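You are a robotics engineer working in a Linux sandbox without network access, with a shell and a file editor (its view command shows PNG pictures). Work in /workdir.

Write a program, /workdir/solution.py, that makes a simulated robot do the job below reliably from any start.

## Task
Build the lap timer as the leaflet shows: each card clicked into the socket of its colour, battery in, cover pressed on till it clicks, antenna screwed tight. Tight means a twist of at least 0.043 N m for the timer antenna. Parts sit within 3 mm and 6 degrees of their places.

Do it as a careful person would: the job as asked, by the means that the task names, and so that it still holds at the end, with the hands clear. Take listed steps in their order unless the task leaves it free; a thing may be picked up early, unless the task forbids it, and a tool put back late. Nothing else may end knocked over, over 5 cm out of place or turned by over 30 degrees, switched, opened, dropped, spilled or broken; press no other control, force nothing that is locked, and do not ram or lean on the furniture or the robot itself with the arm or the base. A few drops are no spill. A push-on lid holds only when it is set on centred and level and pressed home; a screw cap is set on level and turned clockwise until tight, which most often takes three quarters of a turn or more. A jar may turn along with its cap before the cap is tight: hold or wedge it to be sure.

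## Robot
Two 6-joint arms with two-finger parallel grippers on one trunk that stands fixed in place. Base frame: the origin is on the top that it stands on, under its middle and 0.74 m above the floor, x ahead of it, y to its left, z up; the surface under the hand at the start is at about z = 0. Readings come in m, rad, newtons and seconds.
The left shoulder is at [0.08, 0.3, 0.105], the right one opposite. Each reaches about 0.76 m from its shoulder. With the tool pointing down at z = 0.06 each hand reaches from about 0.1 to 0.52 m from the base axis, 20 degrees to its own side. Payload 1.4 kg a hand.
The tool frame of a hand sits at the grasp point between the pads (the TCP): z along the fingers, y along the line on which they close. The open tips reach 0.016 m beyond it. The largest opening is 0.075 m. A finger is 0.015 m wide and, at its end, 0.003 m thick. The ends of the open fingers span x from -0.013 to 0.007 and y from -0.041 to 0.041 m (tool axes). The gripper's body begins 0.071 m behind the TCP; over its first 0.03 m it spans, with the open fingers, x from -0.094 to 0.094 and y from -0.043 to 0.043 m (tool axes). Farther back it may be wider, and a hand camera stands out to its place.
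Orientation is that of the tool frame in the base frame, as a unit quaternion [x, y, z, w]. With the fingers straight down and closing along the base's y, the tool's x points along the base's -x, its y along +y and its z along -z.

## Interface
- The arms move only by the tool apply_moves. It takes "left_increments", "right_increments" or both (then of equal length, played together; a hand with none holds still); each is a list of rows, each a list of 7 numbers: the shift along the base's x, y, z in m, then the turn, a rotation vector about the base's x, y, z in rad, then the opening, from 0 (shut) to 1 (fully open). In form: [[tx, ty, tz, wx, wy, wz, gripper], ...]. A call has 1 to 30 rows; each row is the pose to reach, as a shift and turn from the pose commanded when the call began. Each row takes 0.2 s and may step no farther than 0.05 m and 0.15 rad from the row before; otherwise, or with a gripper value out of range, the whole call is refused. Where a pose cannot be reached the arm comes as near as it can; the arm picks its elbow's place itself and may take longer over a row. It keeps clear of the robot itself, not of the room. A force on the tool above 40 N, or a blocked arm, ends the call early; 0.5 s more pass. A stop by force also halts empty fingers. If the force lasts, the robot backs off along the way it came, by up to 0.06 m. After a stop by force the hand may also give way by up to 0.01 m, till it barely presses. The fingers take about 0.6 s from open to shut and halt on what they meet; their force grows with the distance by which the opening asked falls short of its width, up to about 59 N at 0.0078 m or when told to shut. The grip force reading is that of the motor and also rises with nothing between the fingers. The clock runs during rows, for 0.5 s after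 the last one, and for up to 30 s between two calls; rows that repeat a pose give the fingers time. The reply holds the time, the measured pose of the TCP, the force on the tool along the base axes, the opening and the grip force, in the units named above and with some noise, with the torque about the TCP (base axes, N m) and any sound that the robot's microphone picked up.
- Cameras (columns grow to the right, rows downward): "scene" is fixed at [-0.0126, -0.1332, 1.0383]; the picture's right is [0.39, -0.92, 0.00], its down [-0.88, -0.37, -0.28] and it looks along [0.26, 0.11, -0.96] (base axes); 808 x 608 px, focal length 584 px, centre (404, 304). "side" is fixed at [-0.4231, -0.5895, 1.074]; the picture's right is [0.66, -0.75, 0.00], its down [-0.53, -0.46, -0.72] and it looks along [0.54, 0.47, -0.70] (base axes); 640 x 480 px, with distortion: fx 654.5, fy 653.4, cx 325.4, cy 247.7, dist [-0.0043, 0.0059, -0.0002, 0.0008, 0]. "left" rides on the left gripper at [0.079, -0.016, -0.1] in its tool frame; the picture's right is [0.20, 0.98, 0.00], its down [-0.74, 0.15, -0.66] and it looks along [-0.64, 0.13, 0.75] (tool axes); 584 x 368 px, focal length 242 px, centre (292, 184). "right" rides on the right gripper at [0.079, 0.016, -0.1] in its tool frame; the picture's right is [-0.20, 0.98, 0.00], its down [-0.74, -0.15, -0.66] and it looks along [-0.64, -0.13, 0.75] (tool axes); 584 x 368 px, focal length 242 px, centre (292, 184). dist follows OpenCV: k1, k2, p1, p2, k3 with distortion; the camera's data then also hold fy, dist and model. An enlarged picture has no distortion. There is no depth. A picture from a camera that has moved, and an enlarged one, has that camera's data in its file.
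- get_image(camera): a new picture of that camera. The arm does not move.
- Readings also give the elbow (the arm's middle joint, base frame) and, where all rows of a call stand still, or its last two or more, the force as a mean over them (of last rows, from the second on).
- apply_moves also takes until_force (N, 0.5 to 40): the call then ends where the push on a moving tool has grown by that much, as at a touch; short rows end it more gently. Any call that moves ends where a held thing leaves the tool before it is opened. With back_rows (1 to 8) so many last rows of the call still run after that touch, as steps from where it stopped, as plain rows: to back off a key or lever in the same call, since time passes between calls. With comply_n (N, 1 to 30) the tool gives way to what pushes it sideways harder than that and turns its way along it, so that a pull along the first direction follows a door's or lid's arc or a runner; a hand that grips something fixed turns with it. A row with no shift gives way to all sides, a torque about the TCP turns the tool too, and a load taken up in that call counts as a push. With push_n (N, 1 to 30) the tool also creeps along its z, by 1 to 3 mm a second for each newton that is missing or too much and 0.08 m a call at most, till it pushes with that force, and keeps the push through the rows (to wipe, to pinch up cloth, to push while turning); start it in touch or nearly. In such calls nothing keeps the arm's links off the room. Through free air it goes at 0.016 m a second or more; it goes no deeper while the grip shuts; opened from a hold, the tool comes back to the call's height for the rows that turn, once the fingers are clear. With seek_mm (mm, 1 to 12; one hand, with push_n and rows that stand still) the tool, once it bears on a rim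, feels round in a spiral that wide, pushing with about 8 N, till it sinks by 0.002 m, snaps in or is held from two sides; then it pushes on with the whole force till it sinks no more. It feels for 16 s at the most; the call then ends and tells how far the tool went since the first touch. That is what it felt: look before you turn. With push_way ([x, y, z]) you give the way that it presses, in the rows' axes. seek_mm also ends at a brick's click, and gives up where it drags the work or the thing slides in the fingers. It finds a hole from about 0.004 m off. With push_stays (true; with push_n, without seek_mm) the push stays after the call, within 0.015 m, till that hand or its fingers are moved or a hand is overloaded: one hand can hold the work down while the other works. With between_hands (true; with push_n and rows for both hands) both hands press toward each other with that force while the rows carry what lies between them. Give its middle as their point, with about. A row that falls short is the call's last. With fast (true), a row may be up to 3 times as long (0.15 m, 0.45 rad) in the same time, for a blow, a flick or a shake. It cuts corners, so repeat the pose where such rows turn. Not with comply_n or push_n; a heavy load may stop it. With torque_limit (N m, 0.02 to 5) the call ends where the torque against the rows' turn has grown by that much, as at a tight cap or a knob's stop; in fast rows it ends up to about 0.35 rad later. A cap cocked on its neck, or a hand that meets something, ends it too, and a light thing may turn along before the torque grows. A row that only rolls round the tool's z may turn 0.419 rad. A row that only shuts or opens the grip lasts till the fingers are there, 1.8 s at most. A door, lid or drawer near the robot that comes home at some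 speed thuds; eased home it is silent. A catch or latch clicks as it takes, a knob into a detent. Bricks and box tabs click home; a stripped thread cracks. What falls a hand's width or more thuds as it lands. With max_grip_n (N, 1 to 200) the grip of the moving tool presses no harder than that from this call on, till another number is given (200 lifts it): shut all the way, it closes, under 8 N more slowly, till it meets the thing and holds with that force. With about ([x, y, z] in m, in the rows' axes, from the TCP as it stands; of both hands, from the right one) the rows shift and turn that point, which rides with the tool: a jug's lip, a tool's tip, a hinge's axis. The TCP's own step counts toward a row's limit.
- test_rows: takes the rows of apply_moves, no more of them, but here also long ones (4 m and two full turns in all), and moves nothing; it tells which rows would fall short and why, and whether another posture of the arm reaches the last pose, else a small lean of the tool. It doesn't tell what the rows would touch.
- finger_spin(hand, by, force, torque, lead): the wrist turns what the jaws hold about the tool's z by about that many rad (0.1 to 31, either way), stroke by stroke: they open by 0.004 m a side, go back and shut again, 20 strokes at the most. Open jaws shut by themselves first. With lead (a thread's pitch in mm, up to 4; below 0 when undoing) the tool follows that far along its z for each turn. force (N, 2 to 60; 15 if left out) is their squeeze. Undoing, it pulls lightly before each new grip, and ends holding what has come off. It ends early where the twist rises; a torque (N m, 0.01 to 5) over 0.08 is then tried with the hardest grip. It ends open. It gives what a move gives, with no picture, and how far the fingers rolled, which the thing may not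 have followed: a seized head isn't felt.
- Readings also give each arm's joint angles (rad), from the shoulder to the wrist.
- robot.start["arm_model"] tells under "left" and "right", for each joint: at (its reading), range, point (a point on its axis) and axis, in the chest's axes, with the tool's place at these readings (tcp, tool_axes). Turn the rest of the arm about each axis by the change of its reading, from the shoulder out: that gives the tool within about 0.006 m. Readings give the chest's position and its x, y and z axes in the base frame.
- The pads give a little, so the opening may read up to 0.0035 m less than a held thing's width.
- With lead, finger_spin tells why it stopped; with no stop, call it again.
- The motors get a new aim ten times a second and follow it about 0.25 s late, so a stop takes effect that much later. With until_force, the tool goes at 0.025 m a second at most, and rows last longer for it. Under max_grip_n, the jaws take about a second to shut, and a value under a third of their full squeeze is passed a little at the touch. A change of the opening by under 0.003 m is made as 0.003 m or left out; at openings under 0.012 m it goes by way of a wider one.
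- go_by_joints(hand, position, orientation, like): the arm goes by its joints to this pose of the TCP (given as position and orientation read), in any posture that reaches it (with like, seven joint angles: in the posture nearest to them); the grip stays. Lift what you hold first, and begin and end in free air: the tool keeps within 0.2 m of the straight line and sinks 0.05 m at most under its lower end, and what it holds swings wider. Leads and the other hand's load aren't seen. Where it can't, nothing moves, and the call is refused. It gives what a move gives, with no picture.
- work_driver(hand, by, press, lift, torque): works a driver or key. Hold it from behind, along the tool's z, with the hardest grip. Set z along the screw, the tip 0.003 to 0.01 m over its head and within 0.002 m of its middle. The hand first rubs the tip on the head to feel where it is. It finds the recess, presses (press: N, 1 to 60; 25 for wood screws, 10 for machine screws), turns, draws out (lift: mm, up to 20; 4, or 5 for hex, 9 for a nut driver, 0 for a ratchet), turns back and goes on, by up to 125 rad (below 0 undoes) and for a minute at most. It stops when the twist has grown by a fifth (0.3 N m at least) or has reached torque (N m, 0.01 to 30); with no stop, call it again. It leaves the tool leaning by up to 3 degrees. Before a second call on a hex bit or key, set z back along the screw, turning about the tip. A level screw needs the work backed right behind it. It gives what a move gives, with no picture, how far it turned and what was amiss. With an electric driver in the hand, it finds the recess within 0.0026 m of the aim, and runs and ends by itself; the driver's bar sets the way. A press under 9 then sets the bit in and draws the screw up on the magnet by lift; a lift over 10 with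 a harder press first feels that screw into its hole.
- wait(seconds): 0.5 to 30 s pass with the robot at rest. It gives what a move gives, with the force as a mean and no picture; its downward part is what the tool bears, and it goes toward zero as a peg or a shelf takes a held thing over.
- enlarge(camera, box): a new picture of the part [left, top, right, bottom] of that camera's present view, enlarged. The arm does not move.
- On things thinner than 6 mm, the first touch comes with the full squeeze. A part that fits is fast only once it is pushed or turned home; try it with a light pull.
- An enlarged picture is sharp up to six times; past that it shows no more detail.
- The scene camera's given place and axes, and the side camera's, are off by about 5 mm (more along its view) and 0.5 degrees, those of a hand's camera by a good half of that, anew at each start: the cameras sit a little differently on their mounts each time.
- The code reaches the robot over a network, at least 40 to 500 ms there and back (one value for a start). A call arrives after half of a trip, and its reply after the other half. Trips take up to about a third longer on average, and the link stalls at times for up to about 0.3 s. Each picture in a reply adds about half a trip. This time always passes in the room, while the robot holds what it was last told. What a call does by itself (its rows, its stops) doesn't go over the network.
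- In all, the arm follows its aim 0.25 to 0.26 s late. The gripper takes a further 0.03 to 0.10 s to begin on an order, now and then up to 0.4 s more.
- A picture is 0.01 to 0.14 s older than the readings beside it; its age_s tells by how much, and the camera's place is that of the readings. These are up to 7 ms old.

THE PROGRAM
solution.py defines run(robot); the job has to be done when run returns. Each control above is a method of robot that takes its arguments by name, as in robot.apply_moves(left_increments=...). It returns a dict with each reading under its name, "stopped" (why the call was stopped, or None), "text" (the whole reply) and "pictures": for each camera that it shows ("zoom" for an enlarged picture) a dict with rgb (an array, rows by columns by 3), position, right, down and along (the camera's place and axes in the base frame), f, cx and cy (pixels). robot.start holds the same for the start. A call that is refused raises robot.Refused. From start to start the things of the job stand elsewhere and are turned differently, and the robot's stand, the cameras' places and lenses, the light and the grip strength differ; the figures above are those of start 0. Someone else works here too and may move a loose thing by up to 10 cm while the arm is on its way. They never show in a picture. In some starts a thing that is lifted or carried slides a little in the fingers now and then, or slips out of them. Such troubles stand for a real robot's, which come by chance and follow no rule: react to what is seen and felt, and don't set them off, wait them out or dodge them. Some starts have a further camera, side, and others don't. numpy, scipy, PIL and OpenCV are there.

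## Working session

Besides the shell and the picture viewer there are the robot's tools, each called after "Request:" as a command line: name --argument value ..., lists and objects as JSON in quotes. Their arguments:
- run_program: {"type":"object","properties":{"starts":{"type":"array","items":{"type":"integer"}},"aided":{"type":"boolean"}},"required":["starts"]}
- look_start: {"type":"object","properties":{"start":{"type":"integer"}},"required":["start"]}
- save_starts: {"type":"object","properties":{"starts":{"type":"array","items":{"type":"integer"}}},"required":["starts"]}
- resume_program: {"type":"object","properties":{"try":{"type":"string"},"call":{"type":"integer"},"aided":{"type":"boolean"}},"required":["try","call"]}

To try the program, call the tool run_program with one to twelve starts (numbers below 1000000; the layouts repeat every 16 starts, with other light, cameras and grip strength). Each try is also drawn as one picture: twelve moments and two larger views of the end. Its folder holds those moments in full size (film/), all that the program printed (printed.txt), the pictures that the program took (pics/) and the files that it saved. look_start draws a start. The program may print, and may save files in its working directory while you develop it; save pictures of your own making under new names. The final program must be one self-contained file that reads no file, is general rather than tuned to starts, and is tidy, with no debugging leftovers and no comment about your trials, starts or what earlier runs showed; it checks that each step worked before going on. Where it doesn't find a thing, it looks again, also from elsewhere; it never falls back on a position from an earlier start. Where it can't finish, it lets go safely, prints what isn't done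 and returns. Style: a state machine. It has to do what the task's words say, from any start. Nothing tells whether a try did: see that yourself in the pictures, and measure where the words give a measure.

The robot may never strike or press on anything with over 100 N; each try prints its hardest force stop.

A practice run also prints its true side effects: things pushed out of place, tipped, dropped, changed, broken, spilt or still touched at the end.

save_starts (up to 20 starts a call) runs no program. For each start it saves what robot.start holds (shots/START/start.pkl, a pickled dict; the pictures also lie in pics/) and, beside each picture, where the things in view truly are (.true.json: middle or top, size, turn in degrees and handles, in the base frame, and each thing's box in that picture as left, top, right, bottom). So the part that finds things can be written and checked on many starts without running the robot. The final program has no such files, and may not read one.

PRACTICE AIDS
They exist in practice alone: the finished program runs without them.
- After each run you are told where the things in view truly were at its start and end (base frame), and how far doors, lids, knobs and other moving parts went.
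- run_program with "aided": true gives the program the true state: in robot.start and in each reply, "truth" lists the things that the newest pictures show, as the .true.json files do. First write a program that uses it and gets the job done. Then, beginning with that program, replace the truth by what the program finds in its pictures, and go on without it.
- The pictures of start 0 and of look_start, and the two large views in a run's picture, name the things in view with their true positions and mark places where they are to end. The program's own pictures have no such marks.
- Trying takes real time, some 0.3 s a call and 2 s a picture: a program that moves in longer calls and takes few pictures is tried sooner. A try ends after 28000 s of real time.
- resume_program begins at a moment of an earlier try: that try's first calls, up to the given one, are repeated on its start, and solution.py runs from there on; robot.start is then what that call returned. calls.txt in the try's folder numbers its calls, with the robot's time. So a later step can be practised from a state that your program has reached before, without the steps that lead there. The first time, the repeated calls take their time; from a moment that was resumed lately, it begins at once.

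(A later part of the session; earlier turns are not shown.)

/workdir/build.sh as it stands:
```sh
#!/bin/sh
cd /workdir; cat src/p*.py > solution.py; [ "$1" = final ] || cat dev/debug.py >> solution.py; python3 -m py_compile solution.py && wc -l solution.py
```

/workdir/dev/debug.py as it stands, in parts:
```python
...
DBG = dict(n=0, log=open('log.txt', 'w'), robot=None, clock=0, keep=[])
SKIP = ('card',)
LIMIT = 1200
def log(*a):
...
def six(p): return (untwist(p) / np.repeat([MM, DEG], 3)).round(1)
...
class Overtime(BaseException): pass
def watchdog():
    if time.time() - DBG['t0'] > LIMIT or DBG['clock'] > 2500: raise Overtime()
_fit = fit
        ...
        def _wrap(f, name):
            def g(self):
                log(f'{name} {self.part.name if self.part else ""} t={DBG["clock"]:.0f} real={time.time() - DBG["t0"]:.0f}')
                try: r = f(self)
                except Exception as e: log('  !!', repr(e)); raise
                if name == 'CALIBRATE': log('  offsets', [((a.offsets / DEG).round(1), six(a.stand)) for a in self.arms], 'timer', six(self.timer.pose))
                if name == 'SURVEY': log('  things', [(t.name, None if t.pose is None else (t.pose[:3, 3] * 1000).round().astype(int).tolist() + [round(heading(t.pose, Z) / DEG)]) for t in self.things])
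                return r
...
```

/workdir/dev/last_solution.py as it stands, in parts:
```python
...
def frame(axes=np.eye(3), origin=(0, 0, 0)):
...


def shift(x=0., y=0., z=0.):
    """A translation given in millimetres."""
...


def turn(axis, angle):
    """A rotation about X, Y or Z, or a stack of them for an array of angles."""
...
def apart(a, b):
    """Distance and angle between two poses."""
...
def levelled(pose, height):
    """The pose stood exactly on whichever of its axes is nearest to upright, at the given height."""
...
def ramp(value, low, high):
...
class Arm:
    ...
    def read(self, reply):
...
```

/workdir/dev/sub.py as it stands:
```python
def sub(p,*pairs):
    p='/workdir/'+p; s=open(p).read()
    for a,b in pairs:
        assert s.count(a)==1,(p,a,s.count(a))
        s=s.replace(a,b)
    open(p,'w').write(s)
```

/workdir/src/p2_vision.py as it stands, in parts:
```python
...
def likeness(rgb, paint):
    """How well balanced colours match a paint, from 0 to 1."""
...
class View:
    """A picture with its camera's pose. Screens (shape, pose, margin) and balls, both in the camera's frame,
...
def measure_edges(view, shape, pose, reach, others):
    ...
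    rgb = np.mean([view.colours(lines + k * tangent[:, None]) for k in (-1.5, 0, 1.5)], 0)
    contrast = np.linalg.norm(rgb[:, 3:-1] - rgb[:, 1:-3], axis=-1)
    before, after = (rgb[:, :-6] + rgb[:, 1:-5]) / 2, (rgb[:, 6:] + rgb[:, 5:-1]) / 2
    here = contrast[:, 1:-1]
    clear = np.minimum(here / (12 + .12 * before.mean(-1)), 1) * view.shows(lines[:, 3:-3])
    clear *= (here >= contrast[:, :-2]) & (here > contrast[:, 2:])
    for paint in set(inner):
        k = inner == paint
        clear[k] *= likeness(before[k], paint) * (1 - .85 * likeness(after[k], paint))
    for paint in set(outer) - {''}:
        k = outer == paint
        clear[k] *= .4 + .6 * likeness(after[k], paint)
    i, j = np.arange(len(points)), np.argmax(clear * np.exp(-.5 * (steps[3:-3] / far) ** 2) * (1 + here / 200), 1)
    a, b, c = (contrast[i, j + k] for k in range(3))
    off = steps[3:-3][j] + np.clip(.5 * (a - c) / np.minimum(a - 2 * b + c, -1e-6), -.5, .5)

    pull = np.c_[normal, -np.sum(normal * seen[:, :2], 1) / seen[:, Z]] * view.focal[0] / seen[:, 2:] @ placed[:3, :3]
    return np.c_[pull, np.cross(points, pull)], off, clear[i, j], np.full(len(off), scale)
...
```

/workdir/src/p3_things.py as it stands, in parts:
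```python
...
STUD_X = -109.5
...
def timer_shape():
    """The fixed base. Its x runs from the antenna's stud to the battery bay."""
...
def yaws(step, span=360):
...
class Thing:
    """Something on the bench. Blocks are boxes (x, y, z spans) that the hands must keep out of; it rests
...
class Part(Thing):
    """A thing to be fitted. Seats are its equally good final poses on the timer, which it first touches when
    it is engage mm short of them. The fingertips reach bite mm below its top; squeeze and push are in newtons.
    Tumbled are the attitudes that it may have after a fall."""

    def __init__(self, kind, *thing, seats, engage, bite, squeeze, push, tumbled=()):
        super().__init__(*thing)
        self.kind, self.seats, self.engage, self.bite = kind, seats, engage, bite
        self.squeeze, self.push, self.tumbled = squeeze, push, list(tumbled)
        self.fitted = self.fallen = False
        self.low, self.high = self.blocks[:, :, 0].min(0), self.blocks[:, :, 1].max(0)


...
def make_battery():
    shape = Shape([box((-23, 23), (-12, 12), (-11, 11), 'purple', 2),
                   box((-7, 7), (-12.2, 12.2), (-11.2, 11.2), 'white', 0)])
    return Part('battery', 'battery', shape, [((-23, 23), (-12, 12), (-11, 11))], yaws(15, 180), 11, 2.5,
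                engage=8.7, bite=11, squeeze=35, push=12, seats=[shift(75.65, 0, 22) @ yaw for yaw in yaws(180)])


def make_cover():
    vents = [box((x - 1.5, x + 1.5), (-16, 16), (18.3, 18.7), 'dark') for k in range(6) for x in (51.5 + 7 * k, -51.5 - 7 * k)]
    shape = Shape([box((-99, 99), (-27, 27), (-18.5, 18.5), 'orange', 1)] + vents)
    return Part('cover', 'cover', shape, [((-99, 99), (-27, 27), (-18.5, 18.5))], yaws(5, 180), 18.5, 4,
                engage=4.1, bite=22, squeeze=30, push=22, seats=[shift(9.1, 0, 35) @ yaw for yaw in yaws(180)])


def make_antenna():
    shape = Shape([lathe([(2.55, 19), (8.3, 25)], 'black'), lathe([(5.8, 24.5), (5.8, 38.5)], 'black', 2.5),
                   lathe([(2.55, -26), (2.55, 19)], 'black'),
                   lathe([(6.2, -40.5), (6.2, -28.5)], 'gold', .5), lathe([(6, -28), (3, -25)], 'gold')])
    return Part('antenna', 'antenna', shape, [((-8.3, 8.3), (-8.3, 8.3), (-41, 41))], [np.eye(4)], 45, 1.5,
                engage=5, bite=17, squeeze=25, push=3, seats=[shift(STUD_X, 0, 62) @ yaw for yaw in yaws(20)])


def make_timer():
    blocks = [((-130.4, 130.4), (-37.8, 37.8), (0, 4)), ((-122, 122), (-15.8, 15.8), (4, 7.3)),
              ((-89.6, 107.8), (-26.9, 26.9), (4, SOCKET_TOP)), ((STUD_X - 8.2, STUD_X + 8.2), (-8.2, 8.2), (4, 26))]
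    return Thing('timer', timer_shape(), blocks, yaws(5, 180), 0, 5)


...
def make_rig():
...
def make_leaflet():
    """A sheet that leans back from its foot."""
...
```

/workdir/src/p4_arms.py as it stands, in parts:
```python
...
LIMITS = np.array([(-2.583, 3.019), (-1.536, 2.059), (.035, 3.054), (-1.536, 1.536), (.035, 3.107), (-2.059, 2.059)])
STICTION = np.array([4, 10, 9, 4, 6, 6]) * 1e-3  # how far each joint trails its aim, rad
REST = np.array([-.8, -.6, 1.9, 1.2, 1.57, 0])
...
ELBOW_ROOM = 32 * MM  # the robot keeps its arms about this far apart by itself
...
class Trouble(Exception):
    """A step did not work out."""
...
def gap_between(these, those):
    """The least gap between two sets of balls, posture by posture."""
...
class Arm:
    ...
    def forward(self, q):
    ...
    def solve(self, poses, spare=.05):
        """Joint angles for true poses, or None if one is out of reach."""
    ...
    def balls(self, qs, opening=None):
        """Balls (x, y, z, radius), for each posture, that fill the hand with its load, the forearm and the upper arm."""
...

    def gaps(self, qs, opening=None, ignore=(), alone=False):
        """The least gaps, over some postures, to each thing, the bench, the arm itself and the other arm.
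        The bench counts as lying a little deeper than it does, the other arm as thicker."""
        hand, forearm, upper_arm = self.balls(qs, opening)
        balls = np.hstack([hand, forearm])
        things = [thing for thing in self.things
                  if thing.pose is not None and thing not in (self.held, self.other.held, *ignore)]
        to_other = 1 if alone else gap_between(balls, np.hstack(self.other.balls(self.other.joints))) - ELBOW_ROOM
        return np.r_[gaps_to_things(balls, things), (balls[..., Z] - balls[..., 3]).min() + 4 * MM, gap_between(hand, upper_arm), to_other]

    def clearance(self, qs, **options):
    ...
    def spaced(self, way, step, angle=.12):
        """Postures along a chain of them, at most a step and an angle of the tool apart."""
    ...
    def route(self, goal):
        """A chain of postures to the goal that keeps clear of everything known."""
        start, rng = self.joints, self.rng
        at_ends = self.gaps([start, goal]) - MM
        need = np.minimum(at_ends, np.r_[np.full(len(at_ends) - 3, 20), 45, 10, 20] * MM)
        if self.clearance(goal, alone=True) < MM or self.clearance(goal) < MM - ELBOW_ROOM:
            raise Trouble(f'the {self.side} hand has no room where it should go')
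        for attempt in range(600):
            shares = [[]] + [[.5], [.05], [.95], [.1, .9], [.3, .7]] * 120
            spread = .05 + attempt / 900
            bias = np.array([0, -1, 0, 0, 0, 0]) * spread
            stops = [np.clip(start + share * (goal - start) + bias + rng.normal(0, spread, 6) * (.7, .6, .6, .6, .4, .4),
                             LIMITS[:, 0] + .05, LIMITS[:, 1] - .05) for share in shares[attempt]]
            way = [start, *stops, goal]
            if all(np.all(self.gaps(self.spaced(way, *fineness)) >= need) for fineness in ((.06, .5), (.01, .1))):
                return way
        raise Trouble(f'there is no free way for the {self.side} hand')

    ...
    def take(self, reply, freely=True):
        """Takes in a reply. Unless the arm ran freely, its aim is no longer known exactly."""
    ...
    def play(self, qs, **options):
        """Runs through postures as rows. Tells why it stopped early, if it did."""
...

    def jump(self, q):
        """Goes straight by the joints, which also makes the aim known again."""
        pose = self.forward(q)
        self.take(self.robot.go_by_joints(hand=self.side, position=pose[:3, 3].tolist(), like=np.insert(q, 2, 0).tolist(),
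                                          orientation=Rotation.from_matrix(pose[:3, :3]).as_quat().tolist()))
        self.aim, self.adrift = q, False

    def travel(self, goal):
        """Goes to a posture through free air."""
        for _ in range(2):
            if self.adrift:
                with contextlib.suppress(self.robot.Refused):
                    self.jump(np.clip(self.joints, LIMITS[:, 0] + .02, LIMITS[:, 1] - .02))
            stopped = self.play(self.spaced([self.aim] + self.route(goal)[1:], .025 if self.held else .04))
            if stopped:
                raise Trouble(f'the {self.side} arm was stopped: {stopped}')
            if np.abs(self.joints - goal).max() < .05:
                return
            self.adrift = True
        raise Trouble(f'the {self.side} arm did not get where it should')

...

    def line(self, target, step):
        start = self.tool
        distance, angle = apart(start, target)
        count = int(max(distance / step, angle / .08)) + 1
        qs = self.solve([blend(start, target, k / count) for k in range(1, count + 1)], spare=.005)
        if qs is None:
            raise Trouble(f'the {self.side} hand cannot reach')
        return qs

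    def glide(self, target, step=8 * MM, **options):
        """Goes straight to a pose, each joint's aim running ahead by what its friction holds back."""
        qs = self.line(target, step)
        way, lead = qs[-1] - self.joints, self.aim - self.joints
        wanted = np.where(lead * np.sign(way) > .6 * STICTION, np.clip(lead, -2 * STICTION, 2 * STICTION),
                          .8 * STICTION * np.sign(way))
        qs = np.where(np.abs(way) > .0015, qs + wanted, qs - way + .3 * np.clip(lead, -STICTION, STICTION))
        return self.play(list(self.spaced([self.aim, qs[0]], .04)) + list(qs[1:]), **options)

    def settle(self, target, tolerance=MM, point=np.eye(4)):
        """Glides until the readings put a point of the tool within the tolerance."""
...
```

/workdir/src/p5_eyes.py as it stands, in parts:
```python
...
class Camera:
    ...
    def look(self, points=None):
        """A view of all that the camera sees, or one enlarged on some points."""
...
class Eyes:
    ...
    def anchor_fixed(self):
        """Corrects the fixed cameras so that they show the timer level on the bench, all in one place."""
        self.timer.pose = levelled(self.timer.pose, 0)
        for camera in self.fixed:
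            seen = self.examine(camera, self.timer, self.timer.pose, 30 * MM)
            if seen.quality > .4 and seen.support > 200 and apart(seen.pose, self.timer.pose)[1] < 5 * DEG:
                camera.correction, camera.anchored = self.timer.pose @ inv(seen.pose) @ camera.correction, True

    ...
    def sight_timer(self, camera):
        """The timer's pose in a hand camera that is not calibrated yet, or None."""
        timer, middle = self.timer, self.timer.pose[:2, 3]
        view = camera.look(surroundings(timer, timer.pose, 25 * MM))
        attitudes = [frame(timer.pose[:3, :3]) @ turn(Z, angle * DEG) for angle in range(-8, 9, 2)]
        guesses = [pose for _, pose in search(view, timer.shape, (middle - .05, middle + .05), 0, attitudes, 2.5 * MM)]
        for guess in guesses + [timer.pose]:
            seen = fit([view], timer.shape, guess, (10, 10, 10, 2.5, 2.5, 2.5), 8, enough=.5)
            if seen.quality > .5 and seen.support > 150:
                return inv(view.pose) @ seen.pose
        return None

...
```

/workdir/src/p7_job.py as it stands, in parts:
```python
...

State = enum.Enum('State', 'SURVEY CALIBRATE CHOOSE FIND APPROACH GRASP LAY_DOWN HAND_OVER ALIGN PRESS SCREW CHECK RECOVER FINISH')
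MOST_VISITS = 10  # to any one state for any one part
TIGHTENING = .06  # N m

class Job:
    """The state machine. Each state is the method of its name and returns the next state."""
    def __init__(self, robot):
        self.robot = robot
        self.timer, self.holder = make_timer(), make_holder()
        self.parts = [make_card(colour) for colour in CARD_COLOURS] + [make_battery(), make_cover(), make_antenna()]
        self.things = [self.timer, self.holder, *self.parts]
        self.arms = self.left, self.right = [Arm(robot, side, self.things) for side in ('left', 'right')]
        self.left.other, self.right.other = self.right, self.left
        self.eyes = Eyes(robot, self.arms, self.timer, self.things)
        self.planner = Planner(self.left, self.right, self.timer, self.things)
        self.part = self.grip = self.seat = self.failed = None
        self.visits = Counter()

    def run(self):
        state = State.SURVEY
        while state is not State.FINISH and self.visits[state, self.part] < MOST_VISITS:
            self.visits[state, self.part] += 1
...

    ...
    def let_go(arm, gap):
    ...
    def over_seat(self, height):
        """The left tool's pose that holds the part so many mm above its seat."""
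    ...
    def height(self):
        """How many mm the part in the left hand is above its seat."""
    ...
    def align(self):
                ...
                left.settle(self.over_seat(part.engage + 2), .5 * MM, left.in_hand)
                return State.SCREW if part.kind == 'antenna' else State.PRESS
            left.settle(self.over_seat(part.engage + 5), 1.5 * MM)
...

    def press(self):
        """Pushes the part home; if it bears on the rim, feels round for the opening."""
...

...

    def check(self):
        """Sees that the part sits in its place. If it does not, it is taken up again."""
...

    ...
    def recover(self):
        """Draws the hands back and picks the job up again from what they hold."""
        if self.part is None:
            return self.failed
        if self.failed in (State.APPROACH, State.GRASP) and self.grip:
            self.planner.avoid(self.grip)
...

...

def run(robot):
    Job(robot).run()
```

```bash
cd /workdir; export OMP_NUM_THREADS=1; python3 - <<'EOF'
exec(open('dev/sub.py').read())
sub('src/p2_vision.py',
("""        clear[k] *= likeness(before[k], paint) * (1 - .85 * likeness(after[k], paint))
""","""        if paint == 'dark':
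            clear[k] *= ramp(before[k].sum(-1) / (after[k].sum(-1) + 1), .9, .7)
        else:
            clear[k] *= likeness(before[k], paint) * (1 - .85 * likeness(after[k], paint))
"""))
sub('src/p3_things.py',("blocks = [((-130.4, 130.4), (-37.8, 37.8), (0, 4)), ((-122","blocks = [((-130.4, 130.4), (-37.8, 37.8), (-2, 4)), ((-122"),
("Thing('timer', timer_shape(), blocks, yaws(5, 180), 0, 5)","Thing('timer', timer_shape(), blocks, yaws(5, 180), 2, 5)"))
sub('src/p5_eyes.py',("levelled(self.timer.pose, 0)","levelled(self.timer.pose, self.timer.height)"),("(middle - .05, middle + .05), 0, attitudes","(middle - .05, middle + .05), timer.height, attitudes"))
EOF
python3 dev/refit.py 017_start6 | grep cover | awk '$7<0.9 || $9<0.9' | cut -c1-100 | tail -22; grep -v "fit#" runs/017_start6/log.txt | cut -c1-420 | head -60
```

```text
68 cover [70] q 0.50 -> 0.59 n 259 -> 120 [ 1.  -0.2  2.9  0.  -3.1 -0.1]
74 cover [76] q 0.42 -> 0.66 n 222 -> 162 [-14.    0.    0.1   0.   -0.    0. ]
80 cover [82] q 0.40 -> 0.66 n 208 -> 159 [-13.9   0.    0.1  -0.   -0.    0. ]
93 cover [94] q 0.38 -> 0.62 n 194 -> 146 [-14.    0.    0.1   0.   -0.   -0. ]
102 cover [100, 101, 103] q 0.74 -> 0.77 n 575 -> 287 [ 0.3  0.3 -3.1  0.2  1.3 -0.2]
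SURVEY  t=0 real=0
  things [('timer', [304, 133, 0, -90]), ('holder', [420, 127, 0, 90]), ('red card', [170, 86, 6, -106]), ('yellow card', [493, -44, 6, 43]), ('green card', [492, 227, 6, 171]), ('blue card', [487, 49, 6, -46]), ('white card', [368, 284, 6, -86]), ('battery', [130, -184, 11, 25]), ('cover', [426, -173, 18, 49]), ('antenna', [424, 223, 41, 0]), ('thrust rig', [334, -396, 100, 0]), ('leaflet', [542, 38, 0, 1]), ('leafl
CALIBRATE  t=6 real=80
  offsets [(array([ 0.4,  0.2,  0.1, -2.1,  2.1, -0.1]), array([ 1.9, -9.1, -2.1,  0.4, -0.4, -0.1])), (array([-0.2,  0.6,  0.2, -0.7,  0.8, -1.9]), array([ 5. , -6.5, -2.2, -0.2, -0.4,  0. ]))] timer [303.8 132.5   0.   -0.   -0.  -90. ]
CHOOSE  t=104 real=165
APPROACH battery t=112 real=174
    grip plan left score 9.4 direct True open 0.038 tilt 12 [ 0.133 -0.183  0.028]
  !! Trouble('the left hand has no room where it should go')
RECOVER battery t=112 real=175
FIND battery t=112 real=175
APPROACH battery t=112 real=178
    grip plan left score 9.3 direct True open 0.038 tilt 0 [ 0.131 -0.184  0.027]
  !! Trouble('the left hand has no room where it should go')
RECOVER battery t=112 real=179
FIND battery t=112 real=179
APPROACH battery t=112 real=182
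    grip plan left score 9.4 direct True open 0.038 tilt 12 [ 0.133 -0.183  0.028]
  !! Trouble('the left hand has no room where it should go')
RECOVER battery t=112 real=183
FIND battery t=112 real=183
APPROACH battery t=112 real=186
    grip plan left score 9.3 direct True open 0.038 tilt 0 [ 0.131 -0.184  0.027]
  !! Trouble('the left hand has no room where it should go')
RECOVER battery t=112 real=187
FIND battery t=112 real=187
APPROACH battery t=112 real=190
    grip plan right score 6.0 direct False open 0.038 tilt 0 [ 0.131 -0.184  0.027]
    grip plan right score 6.0 direct False open 0.038 tilt 0 [ 0.131 -0.184  0.027]
GRASP battery t=123 real=196
    grip right 0 -> 0.0233 33.0
LAY_DOWN battery t=133 real=207
    grip right 0.038 -> 0.0381 0.1
APPROACH battery t=141 real=216
    grip plan left score 10.0 direct True open 0.038 tilt 0 [ 0.124 -0.102  0.027]
    grip plan left score 10.0 direct True open 0.038 tilt 0 [ 0.124 -0.102  0.027]
GRASP battery t=150 real=225
    grip left 0 -> 0.0233 33.8
ALIGN battery t=162 real=237
PRESS battery t=187 real=276
   down [-0.3  0.5  7.5  0.3 -0.3 -0.1] [0.4, -0.8, 8.0]
   pushed {'push_n': 12} [-0.3  0.7  7.2  0.6 -0.5  0. ] [0.6, -0.1, 12.0]
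    note left 209.0 ['the left tool went since the first touch: [-0.0002, -0.0001, -0.0002]'] None
   pushed {'push_n': 19, 'seek_mm': 3} [-0.4  0.5  7.2  1.3 -0.8  0.3] [-0.4, -0.6, 9.2]
  !! Trouble('the battery did not go home')
RECOVER battery t=209 real=304
ALIGN battery t=210 real=306
PRESS battery t=233 real=338
   down [-0.8 -1.3 -0.  -0.1  0.3 -0. ] [-0.6, 1.2, 2.7]
   pushed {'push_n': 12} [-0.8 -0.8 -0.6  0.2 -0.   0. ] [1.5, -1.5, 11.9]
    grip left 0.032 -> 0.0322 0.1
CHECK battery t=240 real=345
   check 0.6009389671361502 [ 0.5 -0.4 -0.  -0.4  0.8 -0.2]
CHOOSE battery t=240 real=350
APPROACH cover t=254 real=362
    grip plan right score 6.0 direct False open 0.068 tilt 0 [ 0.427 -0.172  0.031]
    grip plan right score 6.0 direct False open 0.068 tilt 0 [ 0.427 -0.172  0.031]
GRASP cover t=258 real=372
    grip right 0 -> 0.0536 27.2
LAY_DOWN cover t=272 real=387
    grip right 0.068 -> 0.0677 0.2
```

```bash
cd /workdir; export OMP_NUM_THREADS=1; python3 - <<'EOF'
exec(open('dev/sub.py').read())
sub('src/p4_arms.py',
('''    def gaps(self, qs, opening=None, ignore=(), alone=False):
        """The least gaps, over some postures, to each thing, the bench, the arm itself and the other arm.
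        The bench counts as lying a little deeper than it does, the other arm as thicker."""''',
'''    def gaps(self, qs, opening=None, ignore=(), alone=False):
        """The least gaps, over some postures, to each thing, the bench, the arm itself and the other arm, which
        is at rest if this one works alone. The bench counts as deeper than it is, the other arm as thicker."""'''),
("to_other = 1 if alone else gap_between(balls, np.hstack(self.other.balls(self.other.joints))) - ELBOW_ROOM",
 "to_other = gap_between(balls, np.hstack(self.other.balls(REST if alone else self.other.joints))) - ELBOW_ROOM"),
("        if self.clearance(goal, alone=True) < MM or self.clearance(goal) < MM - ELBOW_ROOM:\n",
 "        if np.any(self.gaps(goal) < np.r_[np.zeros(len(need) - 1), -ELBOW_ROOM] + MM):\n"),
('''    def line(self, target, step):
        start = self.tool
        distance, angle = apart(start, target)
        count = int(max(distance / step, angle / .08)) + 1
''','''    def line(self, start, target, step):
        distance, angle = apart(start, target)
        count = int(max(distance, .1 * angle) / step) + 1
'''),
('''    def glide(self, target, step=8 * MM, **options):
        """Goes straight to a pose, each joint's aim running ahead by what its friction holds back."""
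        qs = self.line(target, step)
        way, lead = qs[-1] - self.joints, self.aim - self.joints
        wanted = np.where(lead * np.sign(way) > .6 * STICTION, np.clip(lead, -2 * STICTION, 2 * STICTION),
                          .8 * STICTION * np.sign(way))
        qs = np.where(np.abs(way) > .0015, qs + wanted, qs - way + .3 * np.clip(lead, -STICTION, STICTION))
        return self.play(list(self.spaced([self.aim, qs[0]], .04)) + list(qs[1:]), **options)
''','''    def glide(self, *targets, step=8 * MM):
        """Goes straight from pose to pose, each joint's aim running ahead by what its friction holds back."""
        joints, aims = self.joints, [self.aim]
        for start, target in zip((self.tool, *targets), targets):
            qs = self.line(start, target, step)
            way, lead, joints = qs[-1] - joints, aims[-1] - joints, qs[-1]
            wanted = np.where(lead * np.sign(way) > .6 * STICTION, np.clip(lead, -2 * STICTION, 2 * STICTION),
                              .8 * STICTION * np.sign(way))
            qs = np.where(np.abs(way) > .0015, qs + wanted, qs - way + .3 * np.clip(lead, -STICTION, STICTION))
            aims += [*self.spaced([aims[-1], qs[0]], .04), *qs[1:]]
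        return self.play(aims[1:])
'''),
('''    def travel(self, goal):
        """Goes to a posture through free air."""
        for _ in range(2):
            if self.adrift:
                with contextlib.suppress(self.robot.Refused):
                    self.jump(np.clip(self.joints, LIMITS[:, 0] + .02, LIMITS[:, 1] - .02))
''','''    def travel(self, goal):
        """Goes to a posture through free air."""
        for _ in range(2):
            self.regain_aim()
'''),
('''    def jump(self, q):
        """Goes straight by the joints, which also makes the aim known again."""
        pose = self.forward(q)
        self.take(self.robot.go_by_joints(hand=self.side, position=pose[:3, 3].tolist(), like=np.insert(q, 2, 0).tolist(),
                                          orientation=Rotation.from_matrix(pose[:3, :3]).as_quat().tolist()))
        self.aim, self.adrift = q, False
''','''    def regain_aim(self):
        """Makes the aim known again by sending the arm, in free air, to where it is."""
        q = np.clip(self.joints, LIMITS[:, 0] + .02, LIMITS[:, 1] - .02)
        pose = self.forward(q)
        with contextlib.suppress(self.robot.Refused):
            if self.adrift:
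                self.take(self.robot.go_by_joints(hand=self.side, position=pose[:3, 3].tolist(), like=np.insert(q, 2, 0).tolist(),
                                                  orientation=Rotation.from_matrix(pose[:3, :3]).as_quat().tolist()))
                self.aim, self.adrift = q, False
'''))
sub('src/p3_things.py',
('''    Tumbled are the attitudes that it may have after a fall."""

    def __init__(self, kind, *thing, seats, engage, bite, squeeze, push, tumbled=()):''',
'''    A part without a chamfer is tucked in corner first: it starts so many mm inside its place, leaning by so many
    degrees along and across. Tumbled are the attitudes that it may have after a fall."""

    def __init__(self, kind, *thing, seats, engage, bite, squeeze, push, tuck=None, tumbled=()):'''),
("self.squeeze, self.push, self.tumbled = squeeze, push, list(tumbled)","self.squeeze, self.push, self.tuck, self.tumbled = squeeze, push, tuck, list(tumbled)"),
("engage=8.7, bite=11, squeeze=35, push=12, seats=[","engage=8.7, bite=11, squeeze=35, push=12, tuck=(2.5, 6, 8),\n                seats=["),
("engage=4.1, bite=22, squeeze=30, push=22, seats=[","engage=4.1, bite=22, squeeze=30, push=22, tuck=(-2, 1.2, 3.5),\n                seats=["),
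("engage=5, bite=17, squeeze=25, push=3, seats=[shift(STUD_X, 0, 62)","engage=6, bite=17, squeeze=25, push=3, seats=[shift(STUD_X, 0, 61)"))
s=open('src/p7_job.py').read()
a,b=s.index("    def press(self):"),s.index("    def check(self):")
s=s[:a]+'''    def tuck_in(self):
        """Dips one corner of the part past the rim, slides it into its place and then levels the part."""
        part, left = self.part, self.left
        inward, along, across = part.tuck
        place = frame(self.timer.pose[:3, :3], self.seat[:3, 3])
        beyond = -3.5 * np.sign(inward)
        for side in (1, -1):
            corner = frame(origin=(part.high[X], side * part.high[Y], part.low[Z]))
            way = [place @ shift(-offset, -side * offset, part.engage - depth) @ corner @ turn(Y, lean * along * DEG)
                   @ turn(X, -side * lean * across * DEG) @ inv(corner) @ inv(place) @ self.over_seat(0)
                   for lean, offset, depth in ((1, inward, -3), (1, inward, 3.5), (1, beyond, 4), (0, .7 * beyond, 4.5))]
            if left.solve(way, spare=.02) is not None:
                left.settle(way[0], MM, left.in_hand)
                left.glide(*way[1:], step=MM)
                log('   tucked', six(inv(self.seat) @ left.tool @ left.in_hand), left.reply['left_force'])
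                return

    def press(self):
        """Pushes the part home, and lets go of it there."""
        part, left = self.part, self.left
        left.heard = ''
        if part.tuck:
            self.tuck_in()
        left.glide(self.over_seat(0), step=2 * MM)
        log('   down', six(inv(self.seat) @ left.tool @ left.in_hand), left.reply['left_force'])
        efforts = [{'push_n': part.push}, {'push_n': part.push + 7}]
        for effort in efforts + [{'push_n': part.push + 7, 'seek_mm': 3}] * (part.kind == 'card'):
            left.play([left.aim] * 10, push_way=[0, 0, -1], **effort)
            log('   pushed', effort, six(inv(self.seat) @ left.tool @ left.in_hand), left.reply['left_force'])
            if self.height() < 2.5 and (part.kind == 'battery' or 'snap' in left.heard or 'click' in left.heard):
                break
        else:
            if self.height() > 0:
                raise Trouble(f'the {part.name} did not go home')
        self.let_go(left, 4 * MM)
        left.glide(shift(z=35) @ left.tool)
        return State.CHECK

    def set_on(self):
        """Lowers the antenna over its stud."""
        left = self.left
        left.glide(self.over_seat(0), step=2 * MM)
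        left.play([left.aim] * 5, push_n=self.part.push)
        log('   pushed', six(inv(self.seat) @ left.tool @ left.in_hand), left.reply['left_force'])
        if self.height() > self.part.engage - 1.3:
            raise Trouble('the antenna did not go over its stud')
        self.rolled = 0
        return State.SCREW

    def screw(self):
        """Spins the antenna on, taking a fresh hold between spins, until the twist stalls the fingers twice."""
        left, stalls = self.left, 0
        for _ in range(12):
            if not left.held:
                left.grip(40 * MM)
                left.regain_aim()
                left.settle(self.over_seat(2), 2 * MM)
            left.held, self.part.pose = None, self.seat
            reply = self.robot.finger_spin(hand='left', by=4.5, force=20, torque=TIGHTENING, lead=1)
            left.take(reply, freely=False)
            log('   spun', six(inv(self.seat) @ left.tool @ left.in_hand), reply['left_force'], reply['left_torque'], reply['left_width'])
            self.rolled += reply['fingers rolled']
            stalls = stalls + 1 if 'twist' in (reply['stopped'] or '') and reply['fingers rolled'] < .7 else 0
            if stalls == 2:
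                left.grip(40 * MM)
                left.glide(shift(z=35) @ left.tool)
                return State.CHECK
        raise Trouble('the antenna does not get tight')

'''+s[b:]
open('src/p7_job.py','w').write(s)
sub('src/p7_job.py',
("ALIGN PRESS SCREW CHECK","ALIGN PRESS SET_ON SCREW CHECK"),
("TIGHTENING = .06  # N m","TIGHTENING = .1  # N m, with a good margin over what counts as tight"),
("return State.SCREW if part.kind == 'antenna' else State.PRESS","return State.SET_ON if part.kind == 'antenna' else State.PRESS"),
("        self.visits = Counter()\n","        self.visits, self.rolled = Counter(), 0\n"),
("    def run(self):\n        state = State.SURVEY\n","    def run(self, state=State.SURVEY):\n"),
("        if self.part is None:\n            return self.failed\n","        if self.part is None or self.failed is State.SCREW:\n            return self.failed\n"))
s=open('dev/debug.py').read()
s=s.replace("SKIP = ('card',)\nLIMIT = 1200","SKIP = ()\nLIMIT = 2700\nRESUME = None\nSTOP = None").replace("DBG['clock'] > 2500","DBG['clock'] > 3500")
s=s.replace("""                try: r = f(self)
""","""                if STOP and STOP(self, name): raise Overtime()
                dump(self, name)
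                try: r = f(self)
""").replace("""t={DBG["clock"]:.0f} real""","""call={DBG["calls"]} t={DBG["clock"]:.0f} real""")
s=s[:s.index("def run(robot):")]+'''ARM = 'offsets stand correction mount in_hand held_width aim opening adrift heard joints width reply'.split()
def dump(job, name):
    d = dict(state=name, clock=DBG['clock'], part=job.part and job.part.name, seat=job.seat, rolled=job.rolled, failed=job.failed and job.failed.name,
             grip=job.grip and tuple(job.grip._replace(arm=job.grip.arm.side)),
             arms=[({k: getattr(a, k) for k in ARM}, a.held and a.held.name) for a in job.arms],
             cams=[(c.correction, c.anchored) for c in job.eyes.fixed], overview=job.eyes.overview and job.eyes.overview.id,
             things=[(t.name, t.pose, getattr(t, 'fitted', None), getattr(t, 'fallen', None)) for t in job.things])
    for a, _ in d['arms']: a['reply'] = {k: v for k, v in a['reply'].items() if k != 'pictures'}
    pickle.dump(d, open(f'state{DBG["calls"]:04d}{name}.pkl', 'wb'))
def restore(job, path):
    d = pickle.load(open(path, 'rb'))
    for name, pose, fitted, fallen in d['things'][len(job.things):]: job.things.append(make_rig() if 'rig' in name else make_leaflet())
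    for t, (name, pose, fitted, fallen) in zip(job.things, d['things']):
        t.pose = pose
        if fitted is not None: t.fitted, t.fallen = fitted, fallen
    by = {t.name: t for t in job.things}; by[None] = None
    for a, (fields, held) in zip(job.arms, d['arms']): vars(a).update(fields); a.held = by[held]
    for c, (c.correction, c.anchored) in zip(job.eyes.fixed, d['cams']): pass
    job.part, job.seat, job.rolled, job.failed = by[d['part']], d['seat'], d['rolled'], d['failed'] and State[d['failed']]
    if d['grip']: job.grip = Grip(*d['grip']); job.grip = job.grip._replace(arm=job.left if job.grip.arm == 'left' else job.right)
    f = f'{os.path.dirname(path)}/v{d["overview"]:03d}'
    if not os.path.exists(f + '.pkl'): job.eyes.overview = job.eyes.fixed[0].look(); return State[d['state']]
    v = pickle.load(open(f + '.pkl', 'rb'))
    job.eyes.overview = View(dict(v['pic'], rgb=cv2.imread(f + '.png')[..., ::-1]), v['gains'], v['pose'])
    return State[d['state']]
class Counting:
    def __init__(self, robot, start): self.r, self.start, self.Refused = robot, start, robot.Refused
    def __getattr__(self, name):
        def call(**k):
            r = getattr(self.r, name)(**k); DBG['calls'] += 1
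            return r
        return call
def run(robot):
    DBG['t0'] = time.time(); DBG['calls'] = int(os.path.basename(RESUME)[5:9]) if RESUME else 0
    start = pickle.load(open(os.path.dirname(RESUME) + '/first.pkl', 'rb')) if RESUME else dict(robot.start)
    pickle.dump(start, open('first.pkl', 'wb'))
    job = DBG['job'] = Job(Counting(robot, start))
    _choose = job.choose
    def choose():
        job.parts = [p for p in job.parts if not any(k in p.name for k in SKIP)]
        return _choose()
    job.choose = choose
    try: job.run(restore(job, RESUME) if RESUME else State.SURVEY)
    except Overtime: print('WATCHDOG')
    finally: pickle.dump(DBG['keep'], open('fits.pkl', 'wb')); pickle.dump(DBG.get('plays'), open('plays.pkl', 'wb')); log('end real', round(time.time() - DBG['t0']))
'''
open('dev/debug.py','w').write(s)
EOF
grep -n "\.jump\|glide(" src/*.py | cut -c1-150; ./build.sh; cat dev/pl1.py; du -sh runs; df -h /workdir | tail -1
```

```text
src/p4_arms.py:254:    def glide(self, *targets, step=8 * MM):
src/p4_arms.py:272:            stopped = self.glide(target)
src/p7_job.py:101:        arm.glide(shift(z=HOVER * .7) @ grip.tool)
src/p7_job.py:102:        arm.glide(shift(z=1.5) @ grip.tool)
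src/p7_job.py:108:        arm.glide(shift(z=HOVER) @ grip.tool)
src/p7_job.py:124:        arm.glide(shift(z=2) @ tool)
src/p7_job.py:128:        arm.glide(shift(z=HOVER) @ arm.tool)
src/p7_job.py:161:        right.glide(right.tool @ shift(z=-STANDOFF))
src/p7_job.py:162:        left.glide(left.tool @ shift(z=-20))
src/p7_job.py:191:        left.glide(self.over_seat(part.engage + 7))
src/p7_job.py:217:                left.glide(*way[1:], step=MM)
src/p7_job.py:227:        left.glide(self.over_seat(0), step=2 * MM)
src/p7_job.py:239:        left.glide(shift(z=35) @ left.tool)
src/p7_job.py:245:        left.glide(self.over_seat(0), step=2 * MM)
src/p7_job.py:269:                left.glide(shift(z=35) @ left.tool)
src/p7_job.py:308:                arm.glide(way)
1681 solution.py
from load import *
from truth import *
import os
class R:
    class Refused(Exception): pass
def setup(n):
    r=R(); r.start=start(n); job=Job(r); tr={}
    for k in range(n%16,56,16): tr={**truth(k),**tr}
    for a in job.arms: a.joints=a.aim=REST.copy()
    for t in job.things:
        if t is job.timer: continue
        w=[x for name,x in tr.items() if t.name.split()[0] in name and 'broken' not in name and 'leaflet' not in name and 'thumb' not in name]
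        if not w: print('no truth',t.name); continue
        w=w[0]; t.pose=frame(origin=(*w['centre'][:2],t.height))@turn(Z,w['yaw']*DEG)
        if getattr(t,'kind','')=='card':
            t.pose=t.pose@shift(-3.7)
            if w['tilt']!=90: t.pose[2,3]=w['centre'][2]+.001
    for name,w in tr.items():
        if 'leaflet' in name: t=make_leaflet(); t.pose=frame(origin=(*w['centre'][:2],0))@turn(Z,(w['yaw']+90)*DEG)@shift(-97); job.things.append(t)
        if 'guard' in name: t=make_rig(); t.pose=frame(origin=(*w['centre'][:2],.1)); job.things.append(t)
    TM=pickle.load(open('timers.pkl','rb')) if os.path.exists('timers.pkl') else {}
    if n%16 not in TM:
        best=[]
        for k in range(n%16,56,16):
          for cam in ('scene','side'):
            p=start(k)['pictures'][cam]; v=View(p,white_balance([p]),camera_pose(p)); best+=search(v,job.timer.shape,BENCH_AREA,0,job.timer.attitudes,job.timer.cell)
        P=max(best,key=lambda b:b[0])[1]; TM[n%16]=P@turn(Z,np.pi); pickle.dump(TM,open('timers.pkl','wb'))
    job.timer.pose=TM[n%16]
    return job
def simulate(job):
    out=''; pl=job.planner
    for part in job.parts:
        if part.pose is None: continue
        out+=f' |{part.name[:3]}'
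        try:
            for k in range(4):
                g=pl.best_grip(part); arm=g.arm; out+=f' {arm.side[0].upper()}{g.score:.0f}'+('' if g.tool[2,2]<-.99 else 't')
                arm.opening=arm.width=g.opening; q=arm.solve([shift(z=HOVER)@g.tool])[0]; arm.route(q); arm.joints=q
                arm.held,arm.in_hand=part,g.in_hand; arm.opening=0; arm.width=g.width
                if g.direct: break
                tool=pl.free_place(arm); arm.route(arm.solve([shift(z=HOVER)@tool])[0]); part.pose=tool@g.in_hand; arm.held=None; arm.joints=REST
            L,Rr=job.arms
            if part.kind=='card':
                a,b=pl.meeting(); Rr.route(a); Rr.joints=a; L.opening=L.width=.026; L.route(b); L.joints=b; Rr.held=None; Rr.joints=Rr.solve([Rr.tool@shift(z=-STANDOFF)])[0]; L.held,L.in_hand=part,inv(FACE_GRIP); L.opening=0; L.width=.011
            seat=pl.seat_for(part,L.in_hand); qs=L.solve(stroke(seat@inv(L.in_hand),(lead_in(part),0)),spare=0); Rr.route(REST); Rr.joints=REST; L.route(qs[0]); L.joints=qs[0]; q=pl.lookout(part,seat)
            if q is None: out+=' NOLOOK'
            else: Rr.route(q); Rr.joints=q
            part.pose=seat; part.fitted=True
        except Trouble as e: out+=f' !!{e}'
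        for a in job.arms: a.held=None; a.joints=REST
    return out
if __name__=='__main__':
  for n in map(int,sys.argv[1:]):
    job=setup(n); t0=time.time()
    print(n,job.timer.pose[:2,3].round(2),[len(vantages(a,job.timer.pose[:3,3],(.2,.28 if a.sign>0 else .38))) for a in job.arms],simulate(job),f'{time.time()-t0:.0f}s',flush=True)
912M	runs
/dev/vda        252G  2.7G   79G   4% /
```

```bash
cd /workdir; sed -i 's/^LIMIT = .*/LIMIT = 3000/' dev/debug.py; ./build.sh
```

```text
1681 solution.py
```

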